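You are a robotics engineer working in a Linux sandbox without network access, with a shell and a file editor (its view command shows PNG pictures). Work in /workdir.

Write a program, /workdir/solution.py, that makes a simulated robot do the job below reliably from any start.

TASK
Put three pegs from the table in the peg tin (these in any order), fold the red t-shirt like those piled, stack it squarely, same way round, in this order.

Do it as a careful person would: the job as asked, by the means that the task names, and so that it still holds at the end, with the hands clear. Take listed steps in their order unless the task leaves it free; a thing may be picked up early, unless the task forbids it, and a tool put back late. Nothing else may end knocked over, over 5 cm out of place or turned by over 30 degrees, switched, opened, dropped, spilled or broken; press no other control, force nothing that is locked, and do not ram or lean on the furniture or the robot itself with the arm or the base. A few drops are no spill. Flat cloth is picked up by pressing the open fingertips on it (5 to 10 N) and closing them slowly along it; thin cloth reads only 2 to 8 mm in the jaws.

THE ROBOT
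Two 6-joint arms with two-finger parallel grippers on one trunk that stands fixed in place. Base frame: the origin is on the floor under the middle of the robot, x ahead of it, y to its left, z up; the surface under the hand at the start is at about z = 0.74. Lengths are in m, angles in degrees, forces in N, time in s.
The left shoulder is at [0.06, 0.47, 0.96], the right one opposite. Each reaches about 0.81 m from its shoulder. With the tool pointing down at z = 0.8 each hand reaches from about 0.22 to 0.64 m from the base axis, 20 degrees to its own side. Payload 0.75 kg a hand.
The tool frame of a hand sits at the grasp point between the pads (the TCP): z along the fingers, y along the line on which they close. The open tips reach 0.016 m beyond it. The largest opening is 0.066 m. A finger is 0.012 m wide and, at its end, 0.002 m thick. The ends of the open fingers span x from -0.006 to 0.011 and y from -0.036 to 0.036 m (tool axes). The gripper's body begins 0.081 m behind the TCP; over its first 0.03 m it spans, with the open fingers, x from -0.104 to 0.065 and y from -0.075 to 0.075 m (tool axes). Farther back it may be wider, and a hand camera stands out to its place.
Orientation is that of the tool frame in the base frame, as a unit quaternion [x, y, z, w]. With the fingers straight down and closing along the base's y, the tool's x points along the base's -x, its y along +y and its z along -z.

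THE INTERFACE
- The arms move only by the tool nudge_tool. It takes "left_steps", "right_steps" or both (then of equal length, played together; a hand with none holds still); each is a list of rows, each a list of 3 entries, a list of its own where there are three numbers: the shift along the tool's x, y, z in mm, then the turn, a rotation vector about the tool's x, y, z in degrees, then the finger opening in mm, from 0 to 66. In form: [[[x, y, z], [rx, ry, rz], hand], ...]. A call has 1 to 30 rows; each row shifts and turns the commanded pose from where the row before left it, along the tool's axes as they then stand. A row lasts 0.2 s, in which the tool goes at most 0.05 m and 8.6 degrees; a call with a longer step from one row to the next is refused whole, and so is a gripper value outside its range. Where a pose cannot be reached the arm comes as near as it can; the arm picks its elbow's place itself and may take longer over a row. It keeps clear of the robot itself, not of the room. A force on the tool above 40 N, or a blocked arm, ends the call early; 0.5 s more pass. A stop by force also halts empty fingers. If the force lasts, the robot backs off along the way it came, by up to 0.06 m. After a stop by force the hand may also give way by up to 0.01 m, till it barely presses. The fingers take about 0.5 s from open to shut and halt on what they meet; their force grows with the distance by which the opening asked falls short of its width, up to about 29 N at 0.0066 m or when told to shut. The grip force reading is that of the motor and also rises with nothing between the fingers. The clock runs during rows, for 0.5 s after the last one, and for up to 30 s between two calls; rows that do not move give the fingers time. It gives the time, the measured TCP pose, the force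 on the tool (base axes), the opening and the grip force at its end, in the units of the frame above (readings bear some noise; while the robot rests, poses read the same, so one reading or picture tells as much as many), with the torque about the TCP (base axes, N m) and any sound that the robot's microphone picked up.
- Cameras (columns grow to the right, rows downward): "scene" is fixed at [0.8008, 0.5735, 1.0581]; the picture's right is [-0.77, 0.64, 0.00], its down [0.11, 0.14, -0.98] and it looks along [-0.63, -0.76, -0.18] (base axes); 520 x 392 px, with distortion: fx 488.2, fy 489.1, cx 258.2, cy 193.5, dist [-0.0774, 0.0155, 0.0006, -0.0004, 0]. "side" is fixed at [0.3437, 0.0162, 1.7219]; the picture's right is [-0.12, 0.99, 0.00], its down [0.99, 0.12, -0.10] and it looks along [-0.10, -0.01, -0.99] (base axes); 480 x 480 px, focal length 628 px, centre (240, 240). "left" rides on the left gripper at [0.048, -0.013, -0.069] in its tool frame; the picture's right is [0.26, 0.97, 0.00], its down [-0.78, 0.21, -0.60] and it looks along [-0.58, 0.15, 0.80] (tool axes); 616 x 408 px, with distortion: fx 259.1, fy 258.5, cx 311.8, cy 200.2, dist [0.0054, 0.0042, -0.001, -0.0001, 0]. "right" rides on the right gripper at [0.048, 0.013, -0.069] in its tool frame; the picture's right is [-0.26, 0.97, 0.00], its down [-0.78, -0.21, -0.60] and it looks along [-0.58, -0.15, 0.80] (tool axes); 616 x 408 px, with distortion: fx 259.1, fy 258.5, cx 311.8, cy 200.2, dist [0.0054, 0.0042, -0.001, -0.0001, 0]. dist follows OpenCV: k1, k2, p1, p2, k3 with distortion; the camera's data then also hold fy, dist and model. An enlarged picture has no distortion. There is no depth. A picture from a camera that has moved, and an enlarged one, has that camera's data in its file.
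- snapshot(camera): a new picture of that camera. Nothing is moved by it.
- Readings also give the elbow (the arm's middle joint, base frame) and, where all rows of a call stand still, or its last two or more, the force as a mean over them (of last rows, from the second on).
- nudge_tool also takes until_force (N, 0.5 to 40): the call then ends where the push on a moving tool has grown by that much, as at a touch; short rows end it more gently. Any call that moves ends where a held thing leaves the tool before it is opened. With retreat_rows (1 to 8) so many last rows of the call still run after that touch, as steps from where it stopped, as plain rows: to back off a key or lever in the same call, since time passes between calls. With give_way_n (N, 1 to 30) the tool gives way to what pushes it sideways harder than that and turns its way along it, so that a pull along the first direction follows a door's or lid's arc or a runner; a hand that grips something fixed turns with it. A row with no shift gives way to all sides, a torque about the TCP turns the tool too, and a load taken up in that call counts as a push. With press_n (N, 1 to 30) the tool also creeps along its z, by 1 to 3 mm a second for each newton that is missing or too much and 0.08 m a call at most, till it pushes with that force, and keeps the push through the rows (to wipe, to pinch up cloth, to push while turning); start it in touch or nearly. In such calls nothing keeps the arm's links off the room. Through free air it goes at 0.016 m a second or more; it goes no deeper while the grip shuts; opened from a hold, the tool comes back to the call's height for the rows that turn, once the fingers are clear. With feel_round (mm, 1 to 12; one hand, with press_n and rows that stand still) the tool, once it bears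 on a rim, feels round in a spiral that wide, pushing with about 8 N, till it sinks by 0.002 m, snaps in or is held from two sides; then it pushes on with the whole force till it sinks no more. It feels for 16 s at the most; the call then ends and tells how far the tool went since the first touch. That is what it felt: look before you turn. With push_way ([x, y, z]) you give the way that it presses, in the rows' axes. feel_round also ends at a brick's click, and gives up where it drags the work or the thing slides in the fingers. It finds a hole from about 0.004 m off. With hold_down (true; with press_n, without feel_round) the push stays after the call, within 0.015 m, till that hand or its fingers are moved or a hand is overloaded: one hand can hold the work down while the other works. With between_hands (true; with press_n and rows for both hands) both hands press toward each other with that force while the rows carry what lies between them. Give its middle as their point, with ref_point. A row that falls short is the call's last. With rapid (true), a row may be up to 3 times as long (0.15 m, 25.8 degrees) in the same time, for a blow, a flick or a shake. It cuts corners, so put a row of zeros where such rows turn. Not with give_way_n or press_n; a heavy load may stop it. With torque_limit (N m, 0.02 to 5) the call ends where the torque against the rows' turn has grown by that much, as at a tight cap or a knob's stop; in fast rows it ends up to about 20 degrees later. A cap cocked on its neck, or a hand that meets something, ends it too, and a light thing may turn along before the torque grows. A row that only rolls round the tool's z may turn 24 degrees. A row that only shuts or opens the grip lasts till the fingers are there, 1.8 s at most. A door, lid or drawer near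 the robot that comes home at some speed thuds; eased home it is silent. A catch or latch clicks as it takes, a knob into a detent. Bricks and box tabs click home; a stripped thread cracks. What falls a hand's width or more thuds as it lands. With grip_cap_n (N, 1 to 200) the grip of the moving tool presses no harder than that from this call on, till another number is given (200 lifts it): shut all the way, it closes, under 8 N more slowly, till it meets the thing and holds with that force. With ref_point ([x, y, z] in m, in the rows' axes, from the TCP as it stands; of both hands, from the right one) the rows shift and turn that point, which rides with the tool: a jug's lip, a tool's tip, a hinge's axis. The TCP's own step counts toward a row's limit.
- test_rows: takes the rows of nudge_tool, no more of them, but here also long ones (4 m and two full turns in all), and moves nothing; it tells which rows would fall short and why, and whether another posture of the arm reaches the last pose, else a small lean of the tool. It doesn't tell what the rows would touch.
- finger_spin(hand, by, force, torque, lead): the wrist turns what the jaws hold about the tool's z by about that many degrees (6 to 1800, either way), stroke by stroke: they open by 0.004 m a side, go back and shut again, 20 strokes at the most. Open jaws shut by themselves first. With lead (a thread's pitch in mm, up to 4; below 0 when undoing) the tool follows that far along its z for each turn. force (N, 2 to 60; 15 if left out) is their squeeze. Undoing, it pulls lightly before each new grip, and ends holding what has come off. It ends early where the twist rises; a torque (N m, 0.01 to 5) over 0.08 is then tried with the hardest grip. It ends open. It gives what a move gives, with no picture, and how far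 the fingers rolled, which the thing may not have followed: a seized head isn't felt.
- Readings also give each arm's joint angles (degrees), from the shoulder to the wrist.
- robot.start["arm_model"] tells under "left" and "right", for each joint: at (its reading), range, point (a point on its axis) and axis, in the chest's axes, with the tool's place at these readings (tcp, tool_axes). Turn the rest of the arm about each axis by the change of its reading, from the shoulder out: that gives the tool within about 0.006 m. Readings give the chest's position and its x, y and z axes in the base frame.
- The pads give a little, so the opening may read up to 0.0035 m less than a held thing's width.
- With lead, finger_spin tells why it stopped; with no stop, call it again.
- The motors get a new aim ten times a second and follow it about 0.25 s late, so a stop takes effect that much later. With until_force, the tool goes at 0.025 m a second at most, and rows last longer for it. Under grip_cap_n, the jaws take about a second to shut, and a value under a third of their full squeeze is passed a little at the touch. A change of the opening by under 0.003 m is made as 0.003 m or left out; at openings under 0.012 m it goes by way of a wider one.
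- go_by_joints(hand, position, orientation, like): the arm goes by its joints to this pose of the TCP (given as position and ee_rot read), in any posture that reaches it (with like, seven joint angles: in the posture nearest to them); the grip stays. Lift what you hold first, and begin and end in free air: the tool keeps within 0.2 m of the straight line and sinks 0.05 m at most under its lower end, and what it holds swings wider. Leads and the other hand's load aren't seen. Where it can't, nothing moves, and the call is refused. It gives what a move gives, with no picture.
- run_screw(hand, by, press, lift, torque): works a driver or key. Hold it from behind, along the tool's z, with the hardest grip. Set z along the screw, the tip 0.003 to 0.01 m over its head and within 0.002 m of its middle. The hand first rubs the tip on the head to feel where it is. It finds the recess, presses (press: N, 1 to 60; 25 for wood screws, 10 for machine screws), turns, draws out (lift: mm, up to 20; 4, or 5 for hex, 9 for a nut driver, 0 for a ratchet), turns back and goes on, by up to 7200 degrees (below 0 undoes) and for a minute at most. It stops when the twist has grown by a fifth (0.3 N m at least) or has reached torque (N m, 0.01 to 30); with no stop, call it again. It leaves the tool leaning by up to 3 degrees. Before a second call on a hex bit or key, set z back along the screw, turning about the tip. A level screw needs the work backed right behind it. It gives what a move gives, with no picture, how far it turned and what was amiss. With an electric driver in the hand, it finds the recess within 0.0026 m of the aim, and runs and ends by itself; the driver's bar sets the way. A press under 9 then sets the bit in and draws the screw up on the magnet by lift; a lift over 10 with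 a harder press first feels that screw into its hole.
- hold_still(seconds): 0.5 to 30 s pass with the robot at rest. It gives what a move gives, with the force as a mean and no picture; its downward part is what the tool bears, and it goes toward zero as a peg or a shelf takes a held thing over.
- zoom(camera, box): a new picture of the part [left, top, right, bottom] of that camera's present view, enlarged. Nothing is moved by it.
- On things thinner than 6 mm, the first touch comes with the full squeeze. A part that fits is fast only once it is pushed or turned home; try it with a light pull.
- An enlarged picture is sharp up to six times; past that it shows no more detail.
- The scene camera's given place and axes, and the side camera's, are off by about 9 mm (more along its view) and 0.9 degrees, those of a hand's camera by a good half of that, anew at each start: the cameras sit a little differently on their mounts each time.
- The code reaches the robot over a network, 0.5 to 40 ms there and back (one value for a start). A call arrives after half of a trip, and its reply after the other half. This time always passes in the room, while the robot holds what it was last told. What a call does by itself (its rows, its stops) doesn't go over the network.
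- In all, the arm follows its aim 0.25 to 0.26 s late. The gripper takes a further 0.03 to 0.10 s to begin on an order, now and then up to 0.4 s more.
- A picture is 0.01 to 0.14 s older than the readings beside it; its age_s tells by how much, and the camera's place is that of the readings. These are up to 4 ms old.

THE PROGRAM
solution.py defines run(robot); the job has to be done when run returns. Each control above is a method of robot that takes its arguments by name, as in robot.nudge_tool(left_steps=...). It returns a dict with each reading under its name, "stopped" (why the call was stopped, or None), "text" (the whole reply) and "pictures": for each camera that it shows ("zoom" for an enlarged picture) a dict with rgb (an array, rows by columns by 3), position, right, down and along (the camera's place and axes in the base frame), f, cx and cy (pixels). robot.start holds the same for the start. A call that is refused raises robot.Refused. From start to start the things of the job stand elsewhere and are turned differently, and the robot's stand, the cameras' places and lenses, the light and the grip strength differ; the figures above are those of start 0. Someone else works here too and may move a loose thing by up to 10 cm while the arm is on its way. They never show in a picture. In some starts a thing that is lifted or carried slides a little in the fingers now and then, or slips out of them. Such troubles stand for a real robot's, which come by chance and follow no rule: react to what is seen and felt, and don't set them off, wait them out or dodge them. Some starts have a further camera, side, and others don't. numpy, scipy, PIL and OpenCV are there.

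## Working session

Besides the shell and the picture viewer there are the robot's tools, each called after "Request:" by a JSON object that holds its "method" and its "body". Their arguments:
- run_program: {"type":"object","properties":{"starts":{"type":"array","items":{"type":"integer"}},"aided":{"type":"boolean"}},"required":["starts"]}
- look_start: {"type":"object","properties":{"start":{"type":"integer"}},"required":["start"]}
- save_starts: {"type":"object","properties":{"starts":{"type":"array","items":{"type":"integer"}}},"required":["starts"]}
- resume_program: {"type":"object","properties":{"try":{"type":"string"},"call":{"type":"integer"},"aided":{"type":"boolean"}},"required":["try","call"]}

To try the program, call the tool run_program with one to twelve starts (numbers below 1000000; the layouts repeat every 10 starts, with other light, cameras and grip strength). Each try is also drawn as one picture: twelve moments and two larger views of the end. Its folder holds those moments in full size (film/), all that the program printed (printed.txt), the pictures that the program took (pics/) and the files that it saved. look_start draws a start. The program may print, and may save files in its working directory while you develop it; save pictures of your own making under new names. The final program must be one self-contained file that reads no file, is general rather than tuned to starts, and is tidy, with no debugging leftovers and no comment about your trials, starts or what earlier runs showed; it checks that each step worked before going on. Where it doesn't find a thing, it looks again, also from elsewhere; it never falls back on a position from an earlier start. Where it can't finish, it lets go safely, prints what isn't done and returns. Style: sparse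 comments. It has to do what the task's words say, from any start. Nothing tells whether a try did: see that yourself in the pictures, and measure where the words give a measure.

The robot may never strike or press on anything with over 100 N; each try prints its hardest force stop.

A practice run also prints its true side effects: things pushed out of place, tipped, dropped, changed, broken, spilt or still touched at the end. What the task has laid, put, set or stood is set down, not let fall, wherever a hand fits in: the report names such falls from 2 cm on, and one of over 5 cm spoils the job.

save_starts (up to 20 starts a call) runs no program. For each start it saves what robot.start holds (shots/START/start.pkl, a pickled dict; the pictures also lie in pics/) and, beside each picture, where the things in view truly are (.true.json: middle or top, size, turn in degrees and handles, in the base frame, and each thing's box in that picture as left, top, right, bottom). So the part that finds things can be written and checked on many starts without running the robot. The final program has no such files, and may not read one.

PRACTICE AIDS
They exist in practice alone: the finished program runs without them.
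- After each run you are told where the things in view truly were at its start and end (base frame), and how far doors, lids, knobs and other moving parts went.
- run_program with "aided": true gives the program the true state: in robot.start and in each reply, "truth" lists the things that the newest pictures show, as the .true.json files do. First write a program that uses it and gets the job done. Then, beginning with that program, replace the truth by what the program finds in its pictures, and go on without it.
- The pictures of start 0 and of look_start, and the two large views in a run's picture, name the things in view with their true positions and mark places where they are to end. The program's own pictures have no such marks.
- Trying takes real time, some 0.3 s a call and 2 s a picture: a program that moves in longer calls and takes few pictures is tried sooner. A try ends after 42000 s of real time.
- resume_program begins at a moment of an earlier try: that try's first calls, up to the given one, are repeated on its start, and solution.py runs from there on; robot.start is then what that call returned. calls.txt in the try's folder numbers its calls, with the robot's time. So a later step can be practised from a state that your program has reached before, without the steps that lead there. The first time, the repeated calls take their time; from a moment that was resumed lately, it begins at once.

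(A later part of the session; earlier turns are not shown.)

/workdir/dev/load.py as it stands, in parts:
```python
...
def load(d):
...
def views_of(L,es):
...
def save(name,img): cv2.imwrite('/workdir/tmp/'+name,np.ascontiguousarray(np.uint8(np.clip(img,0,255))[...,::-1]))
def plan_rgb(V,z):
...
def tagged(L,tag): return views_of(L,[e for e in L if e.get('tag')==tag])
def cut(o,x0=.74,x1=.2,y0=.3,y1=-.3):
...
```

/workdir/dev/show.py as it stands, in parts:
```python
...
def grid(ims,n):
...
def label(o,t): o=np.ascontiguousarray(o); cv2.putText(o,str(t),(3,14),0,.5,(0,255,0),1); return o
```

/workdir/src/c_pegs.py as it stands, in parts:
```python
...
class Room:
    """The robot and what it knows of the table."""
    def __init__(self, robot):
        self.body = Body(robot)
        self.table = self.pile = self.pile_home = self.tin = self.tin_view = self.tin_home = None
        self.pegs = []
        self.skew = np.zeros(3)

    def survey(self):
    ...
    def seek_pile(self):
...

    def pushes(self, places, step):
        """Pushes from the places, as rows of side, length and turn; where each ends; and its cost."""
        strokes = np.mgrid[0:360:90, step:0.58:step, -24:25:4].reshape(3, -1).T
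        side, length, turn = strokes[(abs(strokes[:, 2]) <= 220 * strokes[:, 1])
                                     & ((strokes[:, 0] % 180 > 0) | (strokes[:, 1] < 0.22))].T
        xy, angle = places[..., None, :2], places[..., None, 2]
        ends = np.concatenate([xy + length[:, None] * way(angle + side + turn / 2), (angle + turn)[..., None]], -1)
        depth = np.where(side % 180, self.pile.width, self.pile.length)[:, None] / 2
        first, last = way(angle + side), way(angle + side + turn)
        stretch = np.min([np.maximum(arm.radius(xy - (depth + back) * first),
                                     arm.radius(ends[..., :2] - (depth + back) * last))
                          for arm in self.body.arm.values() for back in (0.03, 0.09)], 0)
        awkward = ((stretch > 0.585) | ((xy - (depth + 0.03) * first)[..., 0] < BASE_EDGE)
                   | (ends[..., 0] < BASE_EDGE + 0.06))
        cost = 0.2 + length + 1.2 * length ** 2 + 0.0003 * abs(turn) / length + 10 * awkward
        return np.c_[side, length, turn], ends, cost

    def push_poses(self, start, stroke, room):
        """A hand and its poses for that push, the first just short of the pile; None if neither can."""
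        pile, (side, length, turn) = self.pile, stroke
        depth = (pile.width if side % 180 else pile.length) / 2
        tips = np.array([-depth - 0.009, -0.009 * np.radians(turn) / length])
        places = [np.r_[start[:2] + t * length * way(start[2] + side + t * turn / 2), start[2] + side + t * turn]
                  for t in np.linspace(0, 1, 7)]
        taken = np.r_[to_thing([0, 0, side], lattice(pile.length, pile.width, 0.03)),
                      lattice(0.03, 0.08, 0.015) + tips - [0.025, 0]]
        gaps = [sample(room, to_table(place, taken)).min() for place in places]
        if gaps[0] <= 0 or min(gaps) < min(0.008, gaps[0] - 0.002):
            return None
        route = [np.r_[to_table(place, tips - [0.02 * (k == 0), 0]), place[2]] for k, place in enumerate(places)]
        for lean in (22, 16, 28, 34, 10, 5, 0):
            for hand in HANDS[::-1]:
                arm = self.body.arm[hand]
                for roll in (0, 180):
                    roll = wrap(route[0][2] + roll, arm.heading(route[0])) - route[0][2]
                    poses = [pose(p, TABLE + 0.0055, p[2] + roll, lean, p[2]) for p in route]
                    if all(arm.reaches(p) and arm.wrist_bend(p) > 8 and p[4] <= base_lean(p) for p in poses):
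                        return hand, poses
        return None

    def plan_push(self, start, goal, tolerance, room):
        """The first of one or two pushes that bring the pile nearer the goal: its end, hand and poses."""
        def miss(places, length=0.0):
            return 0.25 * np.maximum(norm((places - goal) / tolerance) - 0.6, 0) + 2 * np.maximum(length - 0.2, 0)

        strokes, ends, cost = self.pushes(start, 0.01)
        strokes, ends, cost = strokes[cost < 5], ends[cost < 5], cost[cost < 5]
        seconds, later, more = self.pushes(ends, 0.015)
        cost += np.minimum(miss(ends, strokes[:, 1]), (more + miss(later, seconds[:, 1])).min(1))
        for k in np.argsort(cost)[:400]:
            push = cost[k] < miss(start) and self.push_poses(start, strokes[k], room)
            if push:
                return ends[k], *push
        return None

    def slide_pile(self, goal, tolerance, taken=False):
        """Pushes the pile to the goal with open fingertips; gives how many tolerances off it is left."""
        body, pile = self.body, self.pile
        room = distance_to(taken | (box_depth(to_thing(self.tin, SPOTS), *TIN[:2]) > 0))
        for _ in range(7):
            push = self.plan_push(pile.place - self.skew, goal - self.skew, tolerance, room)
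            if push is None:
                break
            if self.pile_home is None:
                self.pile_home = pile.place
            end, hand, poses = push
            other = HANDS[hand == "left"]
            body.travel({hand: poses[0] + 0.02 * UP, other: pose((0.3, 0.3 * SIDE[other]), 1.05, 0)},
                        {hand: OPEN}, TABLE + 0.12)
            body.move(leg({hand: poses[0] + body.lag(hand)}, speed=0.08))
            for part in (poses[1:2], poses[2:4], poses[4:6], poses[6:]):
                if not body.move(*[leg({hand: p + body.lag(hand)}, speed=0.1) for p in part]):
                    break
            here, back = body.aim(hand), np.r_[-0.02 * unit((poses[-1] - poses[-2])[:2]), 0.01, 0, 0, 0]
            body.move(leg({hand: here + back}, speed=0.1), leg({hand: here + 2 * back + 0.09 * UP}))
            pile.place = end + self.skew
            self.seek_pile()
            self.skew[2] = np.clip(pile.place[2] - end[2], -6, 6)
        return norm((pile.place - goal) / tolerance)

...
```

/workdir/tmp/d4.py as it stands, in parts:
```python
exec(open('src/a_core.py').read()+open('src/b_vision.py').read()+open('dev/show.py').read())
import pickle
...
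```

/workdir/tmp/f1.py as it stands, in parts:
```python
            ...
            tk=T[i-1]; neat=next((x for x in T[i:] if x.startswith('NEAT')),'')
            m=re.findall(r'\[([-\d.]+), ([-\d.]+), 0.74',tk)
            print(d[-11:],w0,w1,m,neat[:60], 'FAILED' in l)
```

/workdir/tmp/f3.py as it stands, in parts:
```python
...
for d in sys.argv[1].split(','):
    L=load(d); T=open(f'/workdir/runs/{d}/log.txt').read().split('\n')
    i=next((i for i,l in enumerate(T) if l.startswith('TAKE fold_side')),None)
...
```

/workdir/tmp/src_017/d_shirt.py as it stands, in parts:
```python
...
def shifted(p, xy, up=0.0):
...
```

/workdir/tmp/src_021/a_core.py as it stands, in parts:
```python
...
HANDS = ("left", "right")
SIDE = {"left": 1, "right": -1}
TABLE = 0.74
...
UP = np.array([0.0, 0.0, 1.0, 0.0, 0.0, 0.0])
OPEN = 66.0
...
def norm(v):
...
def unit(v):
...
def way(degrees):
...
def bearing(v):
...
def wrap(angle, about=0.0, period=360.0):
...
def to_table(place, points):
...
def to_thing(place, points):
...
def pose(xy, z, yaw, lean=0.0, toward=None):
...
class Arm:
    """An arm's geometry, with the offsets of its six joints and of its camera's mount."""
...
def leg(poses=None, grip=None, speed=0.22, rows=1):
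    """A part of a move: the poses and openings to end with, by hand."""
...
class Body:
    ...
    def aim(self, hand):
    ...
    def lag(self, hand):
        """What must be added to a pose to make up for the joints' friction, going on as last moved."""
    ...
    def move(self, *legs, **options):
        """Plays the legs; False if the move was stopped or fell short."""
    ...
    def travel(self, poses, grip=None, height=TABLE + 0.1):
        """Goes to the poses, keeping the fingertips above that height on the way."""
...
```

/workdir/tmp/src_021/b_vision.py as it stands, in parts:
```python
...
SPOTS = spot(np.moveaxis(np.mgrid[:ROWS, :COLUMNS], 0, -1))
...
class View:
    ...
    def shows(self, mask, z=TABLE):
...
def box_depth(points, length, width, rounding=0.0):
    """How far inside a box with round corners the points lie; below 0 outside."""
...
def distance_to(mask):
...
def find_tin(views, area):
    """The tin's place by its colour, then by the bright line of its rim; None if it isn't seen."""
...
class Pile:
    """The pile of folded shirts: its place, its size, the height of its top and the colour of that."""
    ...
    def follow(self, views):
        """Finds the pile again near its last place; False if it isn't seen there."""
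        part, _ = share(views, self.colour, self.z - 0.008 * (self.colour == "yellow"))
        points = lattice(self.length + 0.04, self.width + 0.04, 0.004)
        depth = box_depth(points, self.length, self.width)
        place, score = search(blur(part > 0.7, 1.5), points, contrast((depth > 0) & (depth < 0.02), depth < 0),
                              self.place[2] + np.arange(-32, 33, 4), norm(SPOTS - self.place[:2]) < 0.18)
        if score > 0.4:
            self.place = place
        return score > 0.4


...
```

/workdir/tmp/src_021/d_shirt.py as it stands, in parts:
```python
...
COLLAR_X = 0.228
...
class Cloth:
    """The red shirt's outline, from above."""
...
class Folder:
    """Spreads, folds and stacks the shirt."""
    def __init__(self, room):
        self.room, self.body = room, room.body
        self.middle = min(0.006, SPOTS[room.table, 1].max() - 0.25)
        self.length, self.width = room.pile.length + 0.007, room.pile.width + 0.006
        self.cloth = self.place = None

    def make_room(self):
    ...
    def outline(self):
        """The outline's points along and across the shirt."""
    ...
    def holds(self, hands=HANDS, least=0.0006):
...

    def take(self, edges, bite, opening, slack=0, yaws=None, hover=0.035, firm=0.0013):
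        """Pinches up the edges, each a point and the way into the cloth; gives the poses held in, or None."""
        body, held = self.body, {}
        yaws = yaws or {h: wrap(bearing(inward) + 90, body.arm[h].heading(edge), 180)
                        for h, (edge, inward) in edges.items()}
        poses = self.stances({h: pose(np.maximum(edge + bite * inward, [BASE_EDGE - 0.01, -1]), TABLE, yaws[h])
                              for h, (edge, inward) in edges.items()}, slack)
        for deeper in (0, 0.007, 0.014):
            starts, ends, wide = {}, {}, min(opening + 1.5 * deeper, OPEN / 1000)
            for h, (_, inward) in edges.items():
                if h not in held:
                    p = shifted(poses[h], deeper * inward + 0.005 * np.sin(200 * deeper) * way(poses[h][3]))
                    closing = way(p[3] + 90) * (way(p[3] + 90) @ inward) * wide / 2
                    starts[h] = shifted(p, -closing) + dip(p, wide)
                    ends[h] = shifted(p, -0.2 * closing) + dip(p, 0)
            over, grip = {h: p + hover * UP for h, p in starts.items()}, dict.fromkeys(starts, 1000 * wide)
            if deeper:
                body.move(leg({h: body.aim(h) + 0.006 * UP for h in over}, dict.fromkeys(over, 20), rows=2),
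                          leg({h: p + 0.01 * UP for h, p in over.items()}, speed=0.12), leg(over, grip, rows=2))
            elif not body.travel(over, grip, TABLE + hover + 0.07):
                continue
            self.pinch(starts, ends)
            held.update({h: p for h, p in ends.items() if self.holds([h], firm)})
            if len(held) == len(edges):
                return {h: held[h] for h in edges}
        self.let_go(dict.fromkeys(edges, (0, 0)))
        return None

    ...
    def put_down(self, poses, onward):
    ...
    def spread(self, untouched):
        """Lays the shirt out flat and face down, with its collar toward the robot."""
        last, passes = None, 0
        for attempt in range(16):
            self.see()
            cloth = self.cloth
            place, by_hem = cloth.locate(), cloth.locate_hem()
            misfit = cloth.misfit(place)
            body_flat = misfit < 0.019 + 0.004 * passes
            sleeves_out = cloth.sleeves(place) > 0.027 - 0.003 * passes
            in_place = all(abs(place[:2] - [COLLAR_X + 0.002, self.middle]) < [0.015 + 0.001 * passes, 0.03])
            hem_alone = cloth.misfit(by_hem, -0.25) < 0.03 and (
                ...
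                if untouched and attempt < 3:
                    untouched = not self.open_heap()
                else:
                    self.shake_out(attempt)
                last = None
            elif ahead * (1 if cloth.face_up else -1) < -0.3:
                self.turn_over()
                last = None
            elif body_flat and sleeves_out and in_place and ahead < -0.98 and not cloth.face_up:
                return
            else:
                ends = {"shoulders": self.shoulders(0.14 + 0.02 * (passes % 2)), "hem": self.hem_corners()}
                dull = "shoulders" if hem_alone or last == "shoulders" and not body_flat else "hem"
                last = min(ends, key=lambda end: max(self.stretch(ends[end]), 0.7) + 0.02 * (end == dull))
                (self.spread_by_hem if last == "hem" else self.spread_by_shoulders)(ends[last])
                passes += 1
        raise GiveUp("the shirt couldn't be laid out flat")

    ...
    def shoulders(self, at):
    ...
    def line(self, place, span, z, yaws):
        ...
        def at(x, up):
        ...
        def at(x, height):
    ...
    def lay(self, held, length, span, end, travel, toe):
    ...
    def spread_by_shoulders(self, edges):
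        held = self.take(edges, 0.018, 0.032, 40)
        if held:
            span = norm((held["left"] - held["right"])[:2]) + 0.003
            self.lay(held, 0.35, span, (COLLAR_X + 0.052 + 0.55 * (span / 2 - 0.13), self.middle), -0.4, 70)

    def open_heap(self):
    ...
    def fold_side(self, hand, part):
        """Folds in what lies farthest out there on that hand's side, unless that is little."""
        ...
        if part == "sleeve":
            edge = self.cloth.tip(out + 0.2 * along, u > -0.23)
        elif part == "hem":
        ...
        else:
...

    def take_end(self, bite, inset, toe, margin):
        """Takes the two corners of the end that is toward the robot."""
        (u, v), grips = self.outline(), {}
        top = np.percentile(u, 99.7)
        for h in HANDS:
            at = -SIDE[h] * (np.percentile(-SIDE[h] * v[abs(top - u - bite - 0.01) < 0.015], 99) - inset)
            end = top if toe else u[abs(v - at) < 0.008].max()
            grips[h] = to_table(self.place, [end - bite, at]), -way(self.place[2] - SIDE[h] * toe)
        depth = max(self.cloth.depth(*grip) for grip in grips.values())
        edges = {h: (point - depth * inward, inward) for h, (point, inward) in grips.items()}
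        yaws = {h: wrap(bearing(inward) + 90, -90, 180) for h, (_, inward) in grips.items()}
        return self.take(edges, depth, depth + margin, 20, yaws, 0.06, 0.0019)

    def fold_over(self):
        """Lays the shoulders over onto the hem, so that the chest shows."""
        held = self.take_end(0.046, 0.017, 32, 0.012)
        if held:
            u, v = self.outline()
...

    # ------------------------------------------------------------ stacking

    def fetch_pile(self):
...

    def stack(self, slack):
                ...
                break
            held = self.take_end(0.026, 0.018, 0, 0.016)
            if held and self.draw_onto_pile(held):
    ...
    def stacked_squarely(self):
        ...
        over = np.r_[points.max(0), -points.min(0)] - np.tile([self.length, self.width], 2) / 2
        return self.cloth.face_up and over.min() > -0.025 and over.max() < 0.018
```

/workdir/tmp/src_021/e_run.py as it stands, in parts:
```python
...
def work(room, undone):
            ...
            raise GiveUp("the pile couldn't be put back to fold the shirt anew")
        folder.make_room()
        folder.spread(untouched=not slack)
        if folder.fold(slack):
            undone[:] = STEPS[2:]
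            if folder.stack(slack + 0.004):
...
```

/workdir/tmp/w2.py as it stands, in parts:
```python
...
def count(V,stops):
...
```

View /workdir/tmp/a.png

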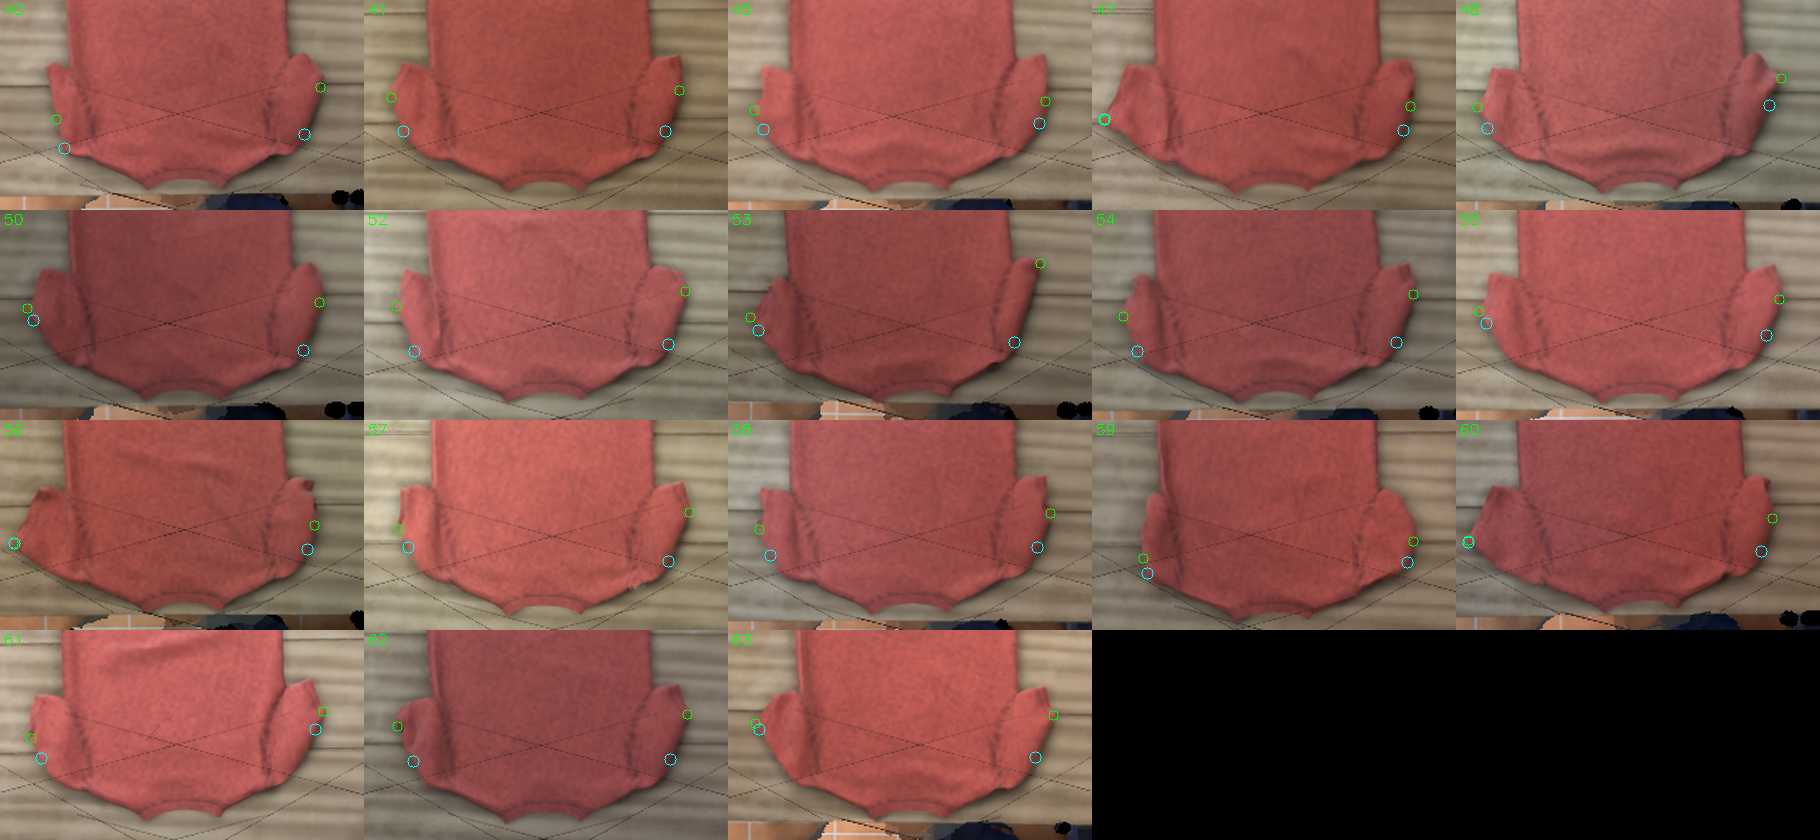

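```bash
cd /workdir && python - <<'E'
import re
def sub(f,a,b):
    s=open(f).read(); assert s.count(a)==1,(f,a,s.count(a)); open(f,'w').write(s.replace(a,b))
c='src/c_pegs.py'
sub(c,"""        self.skew = np.zeros(3)
""","""        self.skew, self.push_height = np.zeros(3), 0.0095
""")
sub(c,"def pushes(self, places, step):","def pushes(self, places, step, reach):")
sub(c,"awkward = ((stretch > 0.585) |","awkward = ((stretch > reach) |")
sub(c,"poses = [pose(p, TABLE + 0.0055, p[2] + roll, lean, p[2]) for p in route]","poses = [pose(p, TABLE + self.push_height, p[2] + roll, lean, p[2]) for p in route]")
sub(c,"self.pushes(start, 0.01)","self.pushes(start, 0.01, 0.61)")
sub(c,"self.pushes(ends, 0.015)","self.pushes(ends, 0.015, 0.58)")
sub(c,'''        body, pile = self.body, self.pile
        room = distance_to(taken''','''        pile = self.pile
        room = distance_to(taken''')
s=open(c).read()
a=s.index("            end, hand, poses = push\n"); b=s.index("        return norm((pile.place - goal) / tolerance)")
s=s[:a]+'''            end, hand, poses = push
            step = end + self.skew - pile.place
            done = 1 - min(self.push(hand, poses) / norm(step[:2]), 1)
            pile.place = pile.place + done * step
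            self.seek_pile()
            if done > 0.5:
                self.skew[2] = np.clip(self.skew[2] + pile.place[2] - expected, -6, 6)
'''+s[b:]
s=s.replace("            pile.place = pile.place + done * step\n","            pile.place = pile.place + done * step\n            expected = pile.place[2]\n")
s=s.replace('''    def slide_pile(self, goal''','''    def push(self, hand, poses):
        """Plays a push in parts, making up for the arm's sag; gives how far short of its end it stopped."""
        body, other = self.body, HANDS[hand == "left"]
        body.travel({hand: poses[0] + 0.02 * UP, other: pose((0.3, 0.3 * SIDE[other]), 1.05, 0)},
                    {hand: OPEN}, TABLE + 0.12)
        body.move(leg({hand: poses[0] + body.lag(hand)}, speed=0.08))
        for part in ([poses[1] + 0.0025 * UP], poses[2:4], poses[4:6], poses[6:]):
            if not body.move(*[leg({hand: p + body.lag(hand)}, speed=0.1) for p in part]):
                if body.now["stopped"]:
                    self.push_height = min(self.push_height + 0.0025, 0.0145)
                break
        short = norm((body.at(hand) - poses[-1])[:2])
        here, back = body.aim(hand), np.r_[-0.02 * unit((poses[-1] - poses[-2])[:2]), 0.01, 0, 0, 0]
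        body.move(leg({hand: here + back}, speed=0.1), leg({hand: here + 2 * back + 0.09 * UP}))
        return short

    def slide_pile(self, goal''')
open(c,'w').write(s)
b='src/b_vision.py'
sub(b,'''        if score > 0.4:
            self.place = place
        return score > 0.4
''','''        found = score > 0.4 and abs(place[2] - self.place[2]) < 45
        if found:
            self.place = place
        return found
''')
sub(b,"norm(SPOTS - self.place[:2]) < 0.18)","norm(SPOTS - self.place[:2]) < 0.25)")
d='src/d_shirt.py'
sub(d,"u > -0.23)","u > -0.138)")
E
sed -n '/def slide_pile/,$p' src/c_pegs.py; cat dev/fake.py | head -150
```

```text
    def slide_pile(self, goal, tolerance, taken=False):
        """Pushes the pile to the goal with open fingertips; gives how many tolerances off it is left."""
        pile = self.pile
        room = distance_to(taken | (box_depth(to_thing(self.tin, SPOTS), *TIN[:2]) > 0))
        for _ in range(7):
            push = self.plan_push(pile.place - self.skew, goal - self.skew, tolerance, room)
            if push is None:
                break
            if self.pile_home is None:
                self.pile_home = pile.place
            end, hand, poses = push
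            step = end + self.skew - pile.place
            done = 1 - min(self.push(hand, poses) / norm(step[:2]), 1)
            pile.place = pile.place + done * step
            expected = pile.place[2]
            self.seek_pile()
            if done > 0.5:
                self.skew[2] = np.clip(self.skew[2] + pile.place[2] - expected, -6, 6)
        return norm((pile.place - goal) / tolerance)

    def return_pile(self):
        return self.pile_home is None or self.slide_pile(self.pile_home, (0.015, 0.015, 9)) < 2.5
# dry run of solution.py against a kinematic stub with drawn pictures (catches typos and reach problems)
import json,os,importlib.util,time
exec(open('/workdir/dev/load.py').read())
import traceback
def m_who(): return '<'.join([f.name for f in traceback.extract_stack()[::-1] if f.name not in('m_who','nudge_tool','call','move','travel','_w','run','<module>')][:3])
def tips(p,R): return p+R@TIP
class Fake:
    class Refused(Exception): pass
    def __init__(s,k,slip=()):
        s.start=pickle.load(open(f'/workdir/shots/{k}/start.pkl','rb')); s.slip=slip; s.takes=0
        T={(t['name'],tuple(t['centre'])):t for f in sorted(glob.glob(f'/workdir/shots/{k%10}/pics/*.true.json')) for t in json.load(open(f))['things'] if 'centre' in t}
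        get=lambda n:[np.r_[t['centre'][:2],t.get('yaw',0)] for t in T.values() if t['name']==n]
        s.pegs=get('peg'); s.tin=get('peg tin')[0]; s.pile=get('folded yellow t-shirt')[0]+[0,0,90]
        t=[t for t in T.values() if t['name']=='red t-shirt'][0]; oc=np.array(t['own_corners'])[:,:2]; c=np.array(t['centre'][:2])
        s.cloth=SPOTS[filled(cv2.convexHull(np.float32([oc[1],oc[0]+.35*(oc[0]-c),c+.09*unit(2*c-oc[0]-oc[1]),oc[2]]))[:,0])]; s.cz=TABLE+.004
        s.o=dict(s.start); s.arm={h:Arm(h,s.start) for h in HANDS}; s.held={}; s.g={h:66 for h in HANDS}
        s.P={h:(np.array(s.o[h+'_position']),Rotation.from_quat(s.o[h+'_ee_rot']).as_matrix()) for h in HANDS}
        s.mount={}
        for h in HANDS:
            p=s.start['pictures'][h]; t,R=s.P[h]; s.mount[h]=(R.T@(p['position']-t),R.T@np.array([p['right'],p['down'],p['along']]).T)
        rng=np.random.default_rng(k); s.wood=np.exp(blur(rng.normal(size=(ROWS,COLUMNS)),2)*.6)[...,None]*[170,158,137.]
        s.wood[(SPOTS[...,0]<.18)|(SPOTS[...,1]>.34)]=(60,60,60)
        s.pics=dict(s.start['pictures']); s.start['pictures']=dict(s.pics,**{h:s.snapshot(h)['pictures'][h] for h in HANDS})
    def snapshot(s,camera):
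        if camera not in HANDS: return {'pictures':{camera:s.pics[camera]},'text':'','stopped':None}
        t,R=s.P[camera]; p=dict(s.pics[camera]); C=t+R@s.mount[camera][0]; A=R@s.mount[camera][1]
        K=np.array([[p['f'],0,p['cx']],[0,p['fy'],p['cy']],[0,0,1]]); im=np.full((408,616,3),60,np.float32)
        def put(col,mask,z):
            H=np.array([[0,-CELL,CORNER[0]],[-CELL,0,CORNER[1]],[0,0,z]]); H[:,2]-=C
            mask=mask&(SPOTS@A[:2,2]>C@A[:,2]-z*A[2,2]+.02)
            m=cv2.warpPerspective(np.float32(mask),K@A.T@H,(616,408))[...,None]
            if np.ndim(col)==3: col=cv2.warpPerspective(np.float32(col),K@A.T@H,(616,408))
            im[:]=im*(1-m)+m*col
        box=lambda p,l,w,r=0: box_depth(to_thing(p,SPOTS),l,w,r)
        put(s.wood,np.ones((ROWS,COLUMNS),bool),TABLE); d=box(s.tin,.138,.108,.012)
        put((170,175,175),d>0,TABLE+.004)
        for z in(.008,.016): put((40,90,200),np.any([box(q,.08,.017)>0 for q in s.pegs],0),TABLE+z)
        for z in(.01,.02,.03): put((170,175,175),(d>0)&(d<.008),TABLE+z)
        put((230,235,235),(d>0)&(d<.004),TABLE+.04)
        m=box(s.pile,.229,.189)>0; put((40,90,200),m,TABLE+.012)
        put((200,180,80),m,TABLE+.034); put((160,144,64),m&(abs(norm(SPOTS-to_table(s.pile,[.12,0]))-.05)<.002),TABLE+.04)
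        m=np.zeros((ROWS,COLUMNS),bool); i=np.clip(np.rint(cell(s.cloth)).astype(int),0,[ROWS-1,COLUMNS-1]); m[i[:,0],i[:,1]]=1
        put((190,80,80),grow(grow(m,2),-2),s.cz)
        if np.ptp(s.cloth,axis=0).max()<.28 and .03<m.sum()*CELL**2 and (s.cloth[:,0].mean()>.5 or s.cz>TABLE+.04): put((220,200,90),norm(SPOTS-s.cloth.mean(0))<.025,s.cz+.002)
        real=s.pics[camera]['rgb']; f=largest(grow(real.mean(2)<70,-4)&(np.arange(616)<300))|largest(grow(real.mean(2)<70,-4)&(np.arange(616)>320)); f[:110]=0; im[f]=30
        p.update(rgb=np.uint8(im.clip(0,255)),position=C.tolist(),right=A[:,0].tolist(),down=A[:,1].tolist(),along=A[:,2].tolist(),dist=[0.]*5)
        return {'pictures':{camera:p},'text':'','stopped':None}
    def bad(s,h,p,R):
        a=s.arm[h]; return not a.reaches(a.true_pose(p,R),-.002) or (lambda q:q[4]>base_lean(q)+4)(a.true_pose(p,R))
    def test_rows(s,**k):
        for h in HANDS:
            p,R=s.P[h]
            for d,r,g in k.get(h+'_steps',[]):
                p=p+R@d/1000; R=R@spin(np.radians(r))
                if s.bad(h,p,R): return {'text':'would fall short'}
        return {'text':'every row is in reach'}
    def hold_still(s,seconds): return s.o
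    def nudge_tool(s,**k):
        hs=[h for h in HANDS if h+'_steps' in k]; n=len(k[hs[0]+'_steps']); assert 0<n<=30; worst=(1,); text=''; m=3 if k.get('rapid') else 1
        for i in range(n):
            for h in hs:
                d,r,g=k[h+'_steps'][i]; p,R=s.P[h]
                assert norm(d)<=50*m and norm(r)<=8.6*m and 0<=g<=66,(d,r,g)
                p=p+R@d/1000; R=R@spin(np.radians(r))
                if s.bad(h,p,R): text='out of reach'; print('  REACH',m_who(),h,s.arm[h].true_pose(p,R).round(3).tolist()); continue
                s.P[h]=p,R; t=tips(p,R); yaw=s.arm[h].true_pose(p,R)[3]; H=s.held.get(h)
                if t[2]<TABLE+.03 and g>60 and box_depth(to_thing(s.pile,t[:2]),.229,.189)>-.0095:
                    if getattr(s,'push',None) is None: s.push=(h,to_thing([*t[:2],yaw],s.pile[:2]+(box_depth(to_thing(s.pile,t[:2]),.229,.189)+.009)*way(wrap(s.pile[2],bearing(s.pile[:2]-t[:2]),90))),s.pile[2]-yaw,to_thing(s.pile,s.cloth))
                    s.pile=np.r_[to_table([*t[:2],yaw],s.push[1]),yaw+s.push[2]]
                    if s.cz>TABLE+.04: s.cloth=to_table(s.pile,s.push[3])
                    s.last=t
                elif getattr(s,'push',None) and s.push[0]==h and t[2]>TABLE+.03: s.push=None
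                if g==0 and s.g[h]>0:
                    for j,q in enumerate(s.pegs):
                        if norm(q[:2]-t[:2])<.015 and t[2]<TABLE+.02: s.held[h]=dict(kind='peg',j=j,yaw=yaw-q[2],w=.0147)
                    if h not in s.held and abs(box_depth(to_thing(s.tin,t[:2]),.138,.108))<.012 and t[2]<TABLE+.04: s.held[h]=dict(kind='tin',off=s.tin[:2]-t[:2],w=.002)
                    if h not in s.held and norm(s.cloth-t[:2]).min()<.015 and t[2]<s.cz+.02:
                        s.takes+=1
                        if s.takes not in s.slip: s.held[h]=dict(kind='cloth',at=t[:2],top=0,w=.003,yaw=yaw,two=len(hs)==2)
                elif H and g>0:
                    del s.held[h]
                    if H['kind']=='peg': s.pegs[H['j']]=np.r_[t[:2],yaw-H['yaw']]
                    if H['kind']=='tin':
                        for q in s.pegs: q[:2]+=(t[:2]+H['off']-s.tin[:2])*(norm(q[:2]-s.tin[:2])<.06)
                        s.tin[:2]=t[:2]+H['off']
                    if H['kind']=='cloth':
                        mv=t[:2]-H['at']; o=tips(*s.P[HANDS[h=='left']]); mid=(t+o)/2; two=H['two']
                        if two and box_depth(to_thing(s.pile,mid[:2]),.25,.2)>0:
                            s.cloth=to_table(s.pile,lattice(.225,.185,.002)); s.cz=TABLE+.055
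                        elif H['top']>1.11:
                            if h=='left':
                                far=mid[0]>.45; sh=abs(t[1]-o[1])<.2815 or abs(t[1]-o[1])>.287
                                s.cloth=SPOTS[filled(to_table([mid[0]-.388,mid[1],182] if far else [mid[0]-.048,mid[1],178] if sh else [mid[0]+.388,mid[1],-2],SHIRT))]
                        elif two and abs(t[0]-o[0])>.15:
                            s.cloth=SPOTS[filled(np.array([[.265,-.02],[.51,-.02],[.45,.22],[.32,.22]]))]
                        elif norm(mv)>.02:
                            e=(s.cloth-(t[:2]+H['at'])/2)@unit(mv); f=(e<0)&(norm(s.cloth-H['at'])<.2+.2*two)&(h=='left' or not two); s.cloth[f]-=2*e[f,None]*unit(mv)
                elif H and H['kind']=='cloth': H['top']=max(H['top'],t[2])
                s.g[h]=g
            if text: break
            gap=hand_gap(*[s.arm[h].true_pose(*s.P[h]) for h in HANDS])
            if gap<min(.03,worst[0]): worst=(round(gap,3),i,n,*[s.arm[h].true_pose(*s.P[h]).round(2).tolist() for h in HANDS])
        if worst[0]<1: print('  GAP',m_who(),*worst)
        o=dict(s.o,text=text,stopped=None,t=round(s.o['t']+.5+.2*n,1),pictures={})
        for h in HANDS:
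            p,R=s.P[h]; o[h+'_position']=(p+[0,0,max(TABLE-tips(p,R)[2],0)]).tolist(); o[h+'_ee_rot']=Rotation.from_matrix(R).as_quat().tolist()
            o[h+'_gripper_width']=max(s.g[h]/1000,s.held.get(h,{}).get('w',0))
        s.o=o; return o
for k in sys.argv[1].split(','):
    os.system(f'rm -rf /workdir/runs/fake{k}; mkdir /workdir/runs/fake{k}'); os.chdir(f'/workdir/runs/fake{k}')
    sp=importlib.util.spec_from_file_location('s','/workdir/solution.py'); m=importlib.util.module_from_spec(sp); sp.loader.exec_module(m)
    r=Fake(int(k),[int(x) for x in sys.argv[2:]]); t0=time.time(); m.run(r)
    q=to_thing(r.pile,r.cloth); print(k,'sim',r.o['t'],'real',round(time.time()-t0),'cloth',q.min(0).round(3),q.max(0).round(3),'pegs in',sum(box_depth(to_thing(r.tin,p[:2]),.13,.1)>0 for p in r.pegs))
```

```bash
cd /workdir && python - <<'E'
def sub(f,a,b):
    s=open(f).read(); assert s.count(a)==1,(f,a,s.count(a)); open(f,'w').write(s.replace(a,b))
c='src/c_pegs.py'
sub(c,'''            done = 1 - min(self.push(hand, poses) / norm(step[:2]), 1)
            pile.place = pile.place + done * step
            expected = pile.place[2]
            self.seek_pile()
            if done > 0.5:
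                self.skew[2] = np.clip(self.skew[2] + pile.place[2] - expected, -6, 6)
''','''            done = 1 - min(self.push(hand, poses) / norm(step[:2]), 1)
            pile.place = pile.place + done * step
            self.seek_pile()
            if done > 0.7:
                self.skew[2] = np.clip(pile.place[2] - end[2], -6, 6)
''')
d='src/d_shirt.py'
sub(d,'''        self.cloth = self.place = None
''','''        self.cloth = self.place = self.flat_place = None
        self.attempts = iter(range(20))
''')
sub(d,"for attempt in range(16):","for attempt in self.attempts:")
sub(d,'''and not cloth.face_up:
                return
''','''and not cloth.face_up:
                self.flat_place = place
                return
''')
sub(d,'''            self.lay(held, 0.35, span, (COLLAR_X + 0.052 + 0.55 * (span / 2 - 0.13), self.middle), -0.4, 70)
''','''            higher = 0.55 * (0.13 - span / 2)
            self.lay(held, 0.35 + max(higher, 0), span, (COLLAR_X + 0.052 - higher, self.middle), -0.4, 70)
''')
sub(d,'''    def take_end(self, bite, inset, toe, margin):
        """Takes the two corners of the end that is toward the robot."""
        (u, v), grips = self.outline(), {}
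        top = np.percentile(u, 99.7)
        for h in HANDS:
            at = -SIDE[h] * (np.percentile(-SIDE[h] * v[abs(top - u - bite - 0.01) < 0.015], 99) - inset)
            end = top if toe else u[abs(v - at) < 0.008].max()
            grips[h] = to_table(self.place, [end - bite, at]), -way(self.place[2] - SIDE[h] * toe)
        depth = max(self.cloth.depth(*grip) for grip in grips.values())
        edges = {h: (point - depth * inward, inward) for h, (point, inward) in grips.items()}
        yaws = {h: wrap(bearing(inward) + 90, -90, 180) for h, (_, inward) in grips.items()}
        return self.take(edges, depth, depth + margin, 20, yaws, 0.06, 0.0019)

    def fold_over(self):
        """Lays the shoulders over onto the hem, so that the chest shows."""
        held = self.take_end(0.046, 0.017, 32, 0.012)
''','''    def flank(self, hand, along):
        """How far out the shirt reaches on that hand's side, at that place along it."""
        u, v = self.outline()
        return min(np.percentile(-SIDE[hand] * v[abs(u - along) < 0.015], 99), self.width / 2 + 0.025)

    def take_end(self, spots, toe, margin, firm):
        """Pinches the end that is toward the robot, at the spots along and across the shirt."""
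        grips = {h: (to_table(self.place, spots[h]), -way(self.place[2] - SIDE[h] * toe)) for h in HANDS}
        depth = max(self.cloth.depth(*grip) for grip in grips.values())
        edges = {h: (point - depth * inward, inward) for h, (point, inward) in grips.items()}
        yaws = {h: wrap(bearing(inward) + 90, -90, 180) for h, (_, inward) in grips.items()}
        return self.take(edges, depth, depth + margin, 20, yaws, 0.06, firm)

    def take_fold(self):
        u, v = self.outline()
        across = {h: -SIDE[h] * (self.flank(h, np.percentile(u, 99.7) - 0.036) - 0.018) for h in HANDS}
        spots = {h: (u[abs(v - at) < 0.008].max() - 0.026, at) for h, at in across.items()}
        return self.take_end(spots, 0, 0.016, (0.0019,) * 3)

    def take_shoulders(self):
        """Takes each shoulder together with the side that is folded in over it."""
        (u, v), spots = self.outline(), {}
        top = np.percentile(u, 99.7)
        for h in HANDS:
            corner = u[-SIDE[h] * v > self.flank(h, top - 0.056) - 0.009].max()
            along = np.clip(corner - 0.018, top - 0.07, top - 0.046)
            spots[h] = along, -SIDE[h] * (self.flank(h, along - 0.01) - 0.017)
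        return self.take_end(spots, 32, 0.012, (0.0029, 0.0025, 0.0019))

    def fold_over(self):
        """Lays the shoulders over onto the hem, so that the chest shows."""
        held = self.take_shoulders()
''')
sub(d,"held = self.take_end(0.026, 0.018, 0, 0.016)","held = self.take_fold()")
sub(d,"hover=0.035, firm=0.0013):","hover=0.035, firm=(0.0013,) * 3):")
sub(d,"for deeper in (0, 0.007, 0.014):","for deeper, least in zip((0, 0.007, 0.014), firm):")
sub(d,"self.holds([h], firm)","self.holds([h], least)")
sub(d,'''    # ------------------------------------------------------------ stacking
''','''    def unfold(self):
        """Hangs the folded shirt from its collar alone, so that its sides swing out again."""
        self.place = self.flat_place
        if self.cloth.face_up:
            held, back = self.take_fold(), way(self.place[2])
            if held:
                near = {h: shifted(p, (held["left"][0] - 0.295) * back, 0.015) for h, p in held.items()}
                self.body.move(leg({h: p + 0.03 * UP for h, p in held.items()}, speed=0.1),
                               leg({h: p + 0.015 * UP for h, p in near.items()}, speed=0.16))
                self.put_down(near, dict.fromkeys(HANDS, 0.014 * back))
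            self.see()
            self.place = np.r_[to_table(self.place, [self.outline()[0].min(), 0]), self.place[2] - 180]
        self.spread_by_shoulders(self.shoulders(0.062))

    # ------------------------------------------------------------ stacking
''')
e='src/e_run.py'
sub(e,'''        folder.make_room()
''','''        folder.make_room()
        if slack:
            folder.unfold()
''')
sub(d,"over.max() < 0.018","over.max() < 0.022")
E
cat > tmp/f2.py <<'E'
exec(open('/workdir/dev/load.py').read())
import re
ims=[]
for d in sys.argv[1].split(','):
    L=load(d); T=open(f'/workdir/runs/{d}/log.txt').read().split('\n')
    i=next((i for i,l in enumerate(T) if l.startswith('TAKE take_end<fold_over')),None)
    if i is None: continue
    see=[l for l in T[:i] if l.startswith('SEE')][-1]; tag=see.split()[1]; V=tagged(L,tag)
    F=Folder.__new__(Folder); F.place=np.array(eval(re.findall(r'\[.*?\]',see)[0])); F.width=.189; F.cloth=Cloth(V,(SPOTS[...,0]>.2)&(abs(SPOTS[...,1])<.28),TABLE+.004,.55)
    F.take=lambda edges,depth,*a: (edges,depth)
    edges,depth=F.take_shoulders()
    o=np.uint8(np.clip(plan_rgb(V,.748),0,255)); k=3
    x0,x1,y0,y1=.40,.2,.15,-.15
    im=cv2.resize(cut(o,x0,x1,y0,y1),None,fx=2,fy=2,interpolation=cv2.INTER_CUBIC)
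    P=lambda x,y:(int((y0-float(y))*1000),int((x0-float(x))*1000))
    for x,y in re.findall(r'\[([-\d.]+), ([-\d.]+), 0.74',T[i]): cv2.circle(im,P(x,y),4,(0,255,0),1)
    for e,w in edges.values(): cv2.line(im,P(*(e+(depth-(depth+.012))*w)),P(*(e+depth*w)),(0,255,255),1)
    ims.append(label(im,d[-2:]+f' {depth:.3f}'))
ims+=[np.zeros_like(ims[0])]*(-len(ims)%6)
save('a.png',grid(ims,6))
E
python tmp/f2.py $(ls -d runs/021* runs/019* | sed 's/runs.//' | tr '\n' ',' | sed 's/,$//')
```

```text
(no output)
```

View /workdir/tmp/a.png

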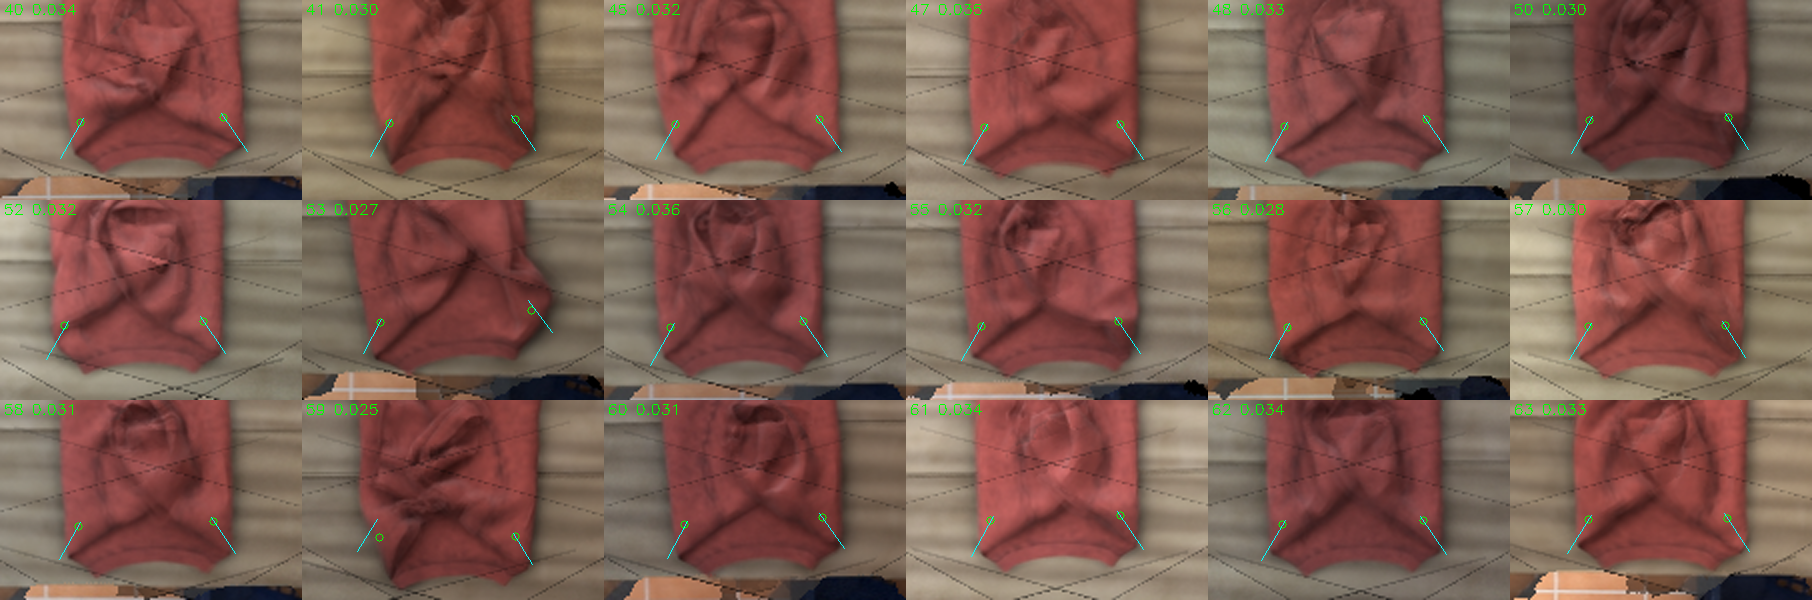

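```bash
cd /workdir && sed -i 's/spots = {h: (u\[abs(v - at) < 0.008\].max() - 0.026, at)/spots = {h: (u[abs(v - at) < 0.008].max(initial=u.min()) - 0.026, at)/' src/d_shirt.py && cat > tmp/mc.py <<'E'
exec(open('/workdir/dev/load.py').read())
import re,time,types
rng=np.random.default_rng(int(sys.argv[2]))
for s in sys.argv[1].split(','):
    L=load(f'021_start{s}'); T=open(f'/workdir/runs/021_start{s}/log.txt').read()
    arms={h:Arm(h,L[0]) for h in HANDS}
    for h in HANDS: arms[h].offsets=L[-1]['offsets'][h]
    home=np.array(eval(re.findall(r'pile (\[.*?\])',T)[0])); first=np.array(eval(re.findall(r'SEE 5.*pile (\[.*?\])',T)[0]))
    es=[e for e in L if e['who'].startswith(('look_at<seek_tin<park','seek_tin<park')) or 'park_tin' in e['who'] and e['call']=='snapshot']
    es=[e for e in es if e['call']=='snapshot' and e['n']<200][-2:]
    tin=find_tin(views_of(L,es),(SPOTS[...,0]>.25)&(SPOTS[...,1]<.1))
    res=[]
    for k in range(int(sys.argv[3])):
        R=Room.__new__(Room); R.body=types.SimpleNamespace(arm=arms); R.tin=tin; R.skew=np.zeros(3); R.push_height=.0095; R.pile_home=home
        P=R.pile=Pile.__new__(Pile); P.length,P.width=.229,.189; P.place=first.copy(); n=[0]; bias=rng.normal()*3
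        R.push=lambda h,p:0.
        def seek(): P.place=P.place+rng.normal(size=3)*[.008,.008,2.5]+[0,0,bias]-R.skew; n[0]+=1
        R.seek_pile=seek
        packet=np.array([.612+rng.normal()*.008,rng.normal()*.012,180+rng.normal()*3]); mask=box_depth(to_thing(packet,SPOTS),.229,.189)>0
        goal=np.r_[to_table(packet,[.1145+.046+.1145,0]),packet[2]-180]
        a=R.slide_pile(goal,(.014,.009,5),mask); n1=n[0]; e1=P.place-goal
        b=R.slide_pile(home,(.015,.015,9)); e2=P.place-home
        res.append(f'{n1}:{a:.1f}/{n[0]-n1}:{b:.1f}'+('  BAD '+str(e1.round(3))+str(e2.round(3))+str(P.place.round(3)) if a>=3 or b>=2.5 else ''))
    print(s,home,tin.round(2),*res,flush=True)
E
(timeout 560 python tmp/mc.py 54,55,56,57,58 1 12 > tmp/mc1.txt 2>&1 &) ; timeout 560 python tmp/mc.py 59,60,61,62,63 2 12; cat tmp/mc1.txt
```

```text
59 [ 0.379 -0.342 17.964] [  0.66  -0.32 171.81] 2:1.2/2:0.5 2:1.6/2:0.9 2:1.5/2:0.7 3:1.1/2:0.8 2:2.1/2:0.9 2:1.4/2:0.6 2:1.2/2:0.8 2:0.1/2:0.9 2:1.3/2:1.1 2:0.8/2:0.7 2:0.4/2:1.6 2:0.6/2:1.1
60 [ 0.382 -0.445  2.809] [  0.62  -0.34 148.09] 2:1.0/2:1.2 2:1.5/2:1.5 3:0.4/2:0.5 2:0.9/2:0.7 2:1.7/2:1.1 3:1.4/2:1.4 2:1.7/2:0.5 2:1.4/2:1.2 2:0.9/2:1.0 2:1.9/2:0.8 2:2.1/2:1.2 2:1.2/2:1.3
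61 [ 0.428 -0.46  -2.588] [  0.7   -0.31 135.44] 2:1.3/2:1.7 2:1.7/2:1.2 3:1.6/2:1.4 3:1.0/2:1.1 2:2.5/2:0.8 2:0.7/2:1.0 2:1.3/2:1.2 2:1.8/3:1.4 2:1.2/2:0.7 2:1.6/2:0.6 3:1.2/2:0.7 2:1.3/2:1.0
62 [ 0.381 -0.493 28.589] [ 0.68 -0.31 -1.38] 3:0.8/3:1.1 3:1.4/2:0.7 3:0.9/2:0.9 3:0.7/2:1.5 4:1.1/2:0.8 3:1.5/2:1.2 3:0.7/3:0.8 3:0.8/3:0.7 3:2.1/2:1.1 3:1.4/3:0.6 3:1.0/2:0.4 3:1.9/2:1.1
63 [ 0.416 -0.398 -4.443] [ 0.65 -0.34 71.35] 2:0.7/2:1.3 2:1.7/2:1.1 2:8.4/2:0.6  BAD [ 0.042 -0.059 21.191][-3.000e-03  0.000e+00 -4.816e+00][ 0.413 -0.398 -9.259] 3:0.5/2:1.2 2:1.3/2:0.7 2:1.6/3:0.9 2:0.2/2:0.6 3:1.1/3:1.4 2:1.2/2:0.4 2:0.5/2:0.9 2:1.6/2:0.8 2:1.7/2:0.6
54 [  0.479  -0.374 -11.808] [ 0.71 -0.31 -1.47] 3:1.0/3:0.8 4:0.6/3:0.9 3:1.6/3:0.5 3:0.8/3:0.9 3:0.2/3:1.1 4:0.7/3:0.4 3:1.0/3:0.5 3:0.4/6:1.3 3:2.0/3:0.8 3:0.8/3:0.9 4:0.4/3:0.5 3:1.3/3:0.7
55 [ 0.396 -0.428 14.644] [ 0.62 -0.31 -4.74] 2:1.8/2:0.6 2:0.8/2:0.7 2:1.7/2:0.5 2:2.6/2:0.8 2:1.2/2:0.8 3:1.3/2:0.7 2:1.1/2:0.9 2:1.4/2:1.6 2:1.0/2:0.9 2:0.4/2:1.1 2:1.5/2:1.0 2:0.7/2:0.5
56 [ 0.465 -0.546 10.817] [ 0.65 -0.33 93.18] 2:2.0/3:0.2 2:1.7/3:1.1 2:1.7/3:1.1 2:1.8/3:1.0 2:0.7/3:1.3 3:0.9/3:0.8 5:2.3/4:0.5 2:1.1/3:0.5 2:1.3/3:1.7 2:1.5/3:0.4 2:2.4/3:1.0 2:2.4/3:0.6
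57 [ 0.362 -0.387 11.983] [  0.6   -0.33 159.27] 2:1.0/2:0.8 2:1.6/2:0.6 2:0.7/2:0.8 2:2.2/2:0.7 2:1.6/2:1.4 2:0.9/2:0.6 2:1.2/2:0.8 3:1.2/2:1.6 2:2.2/2:1.0 2:0.6/2:0.9 2:1.4/2:0.9 3:2.1/2:0.9
```

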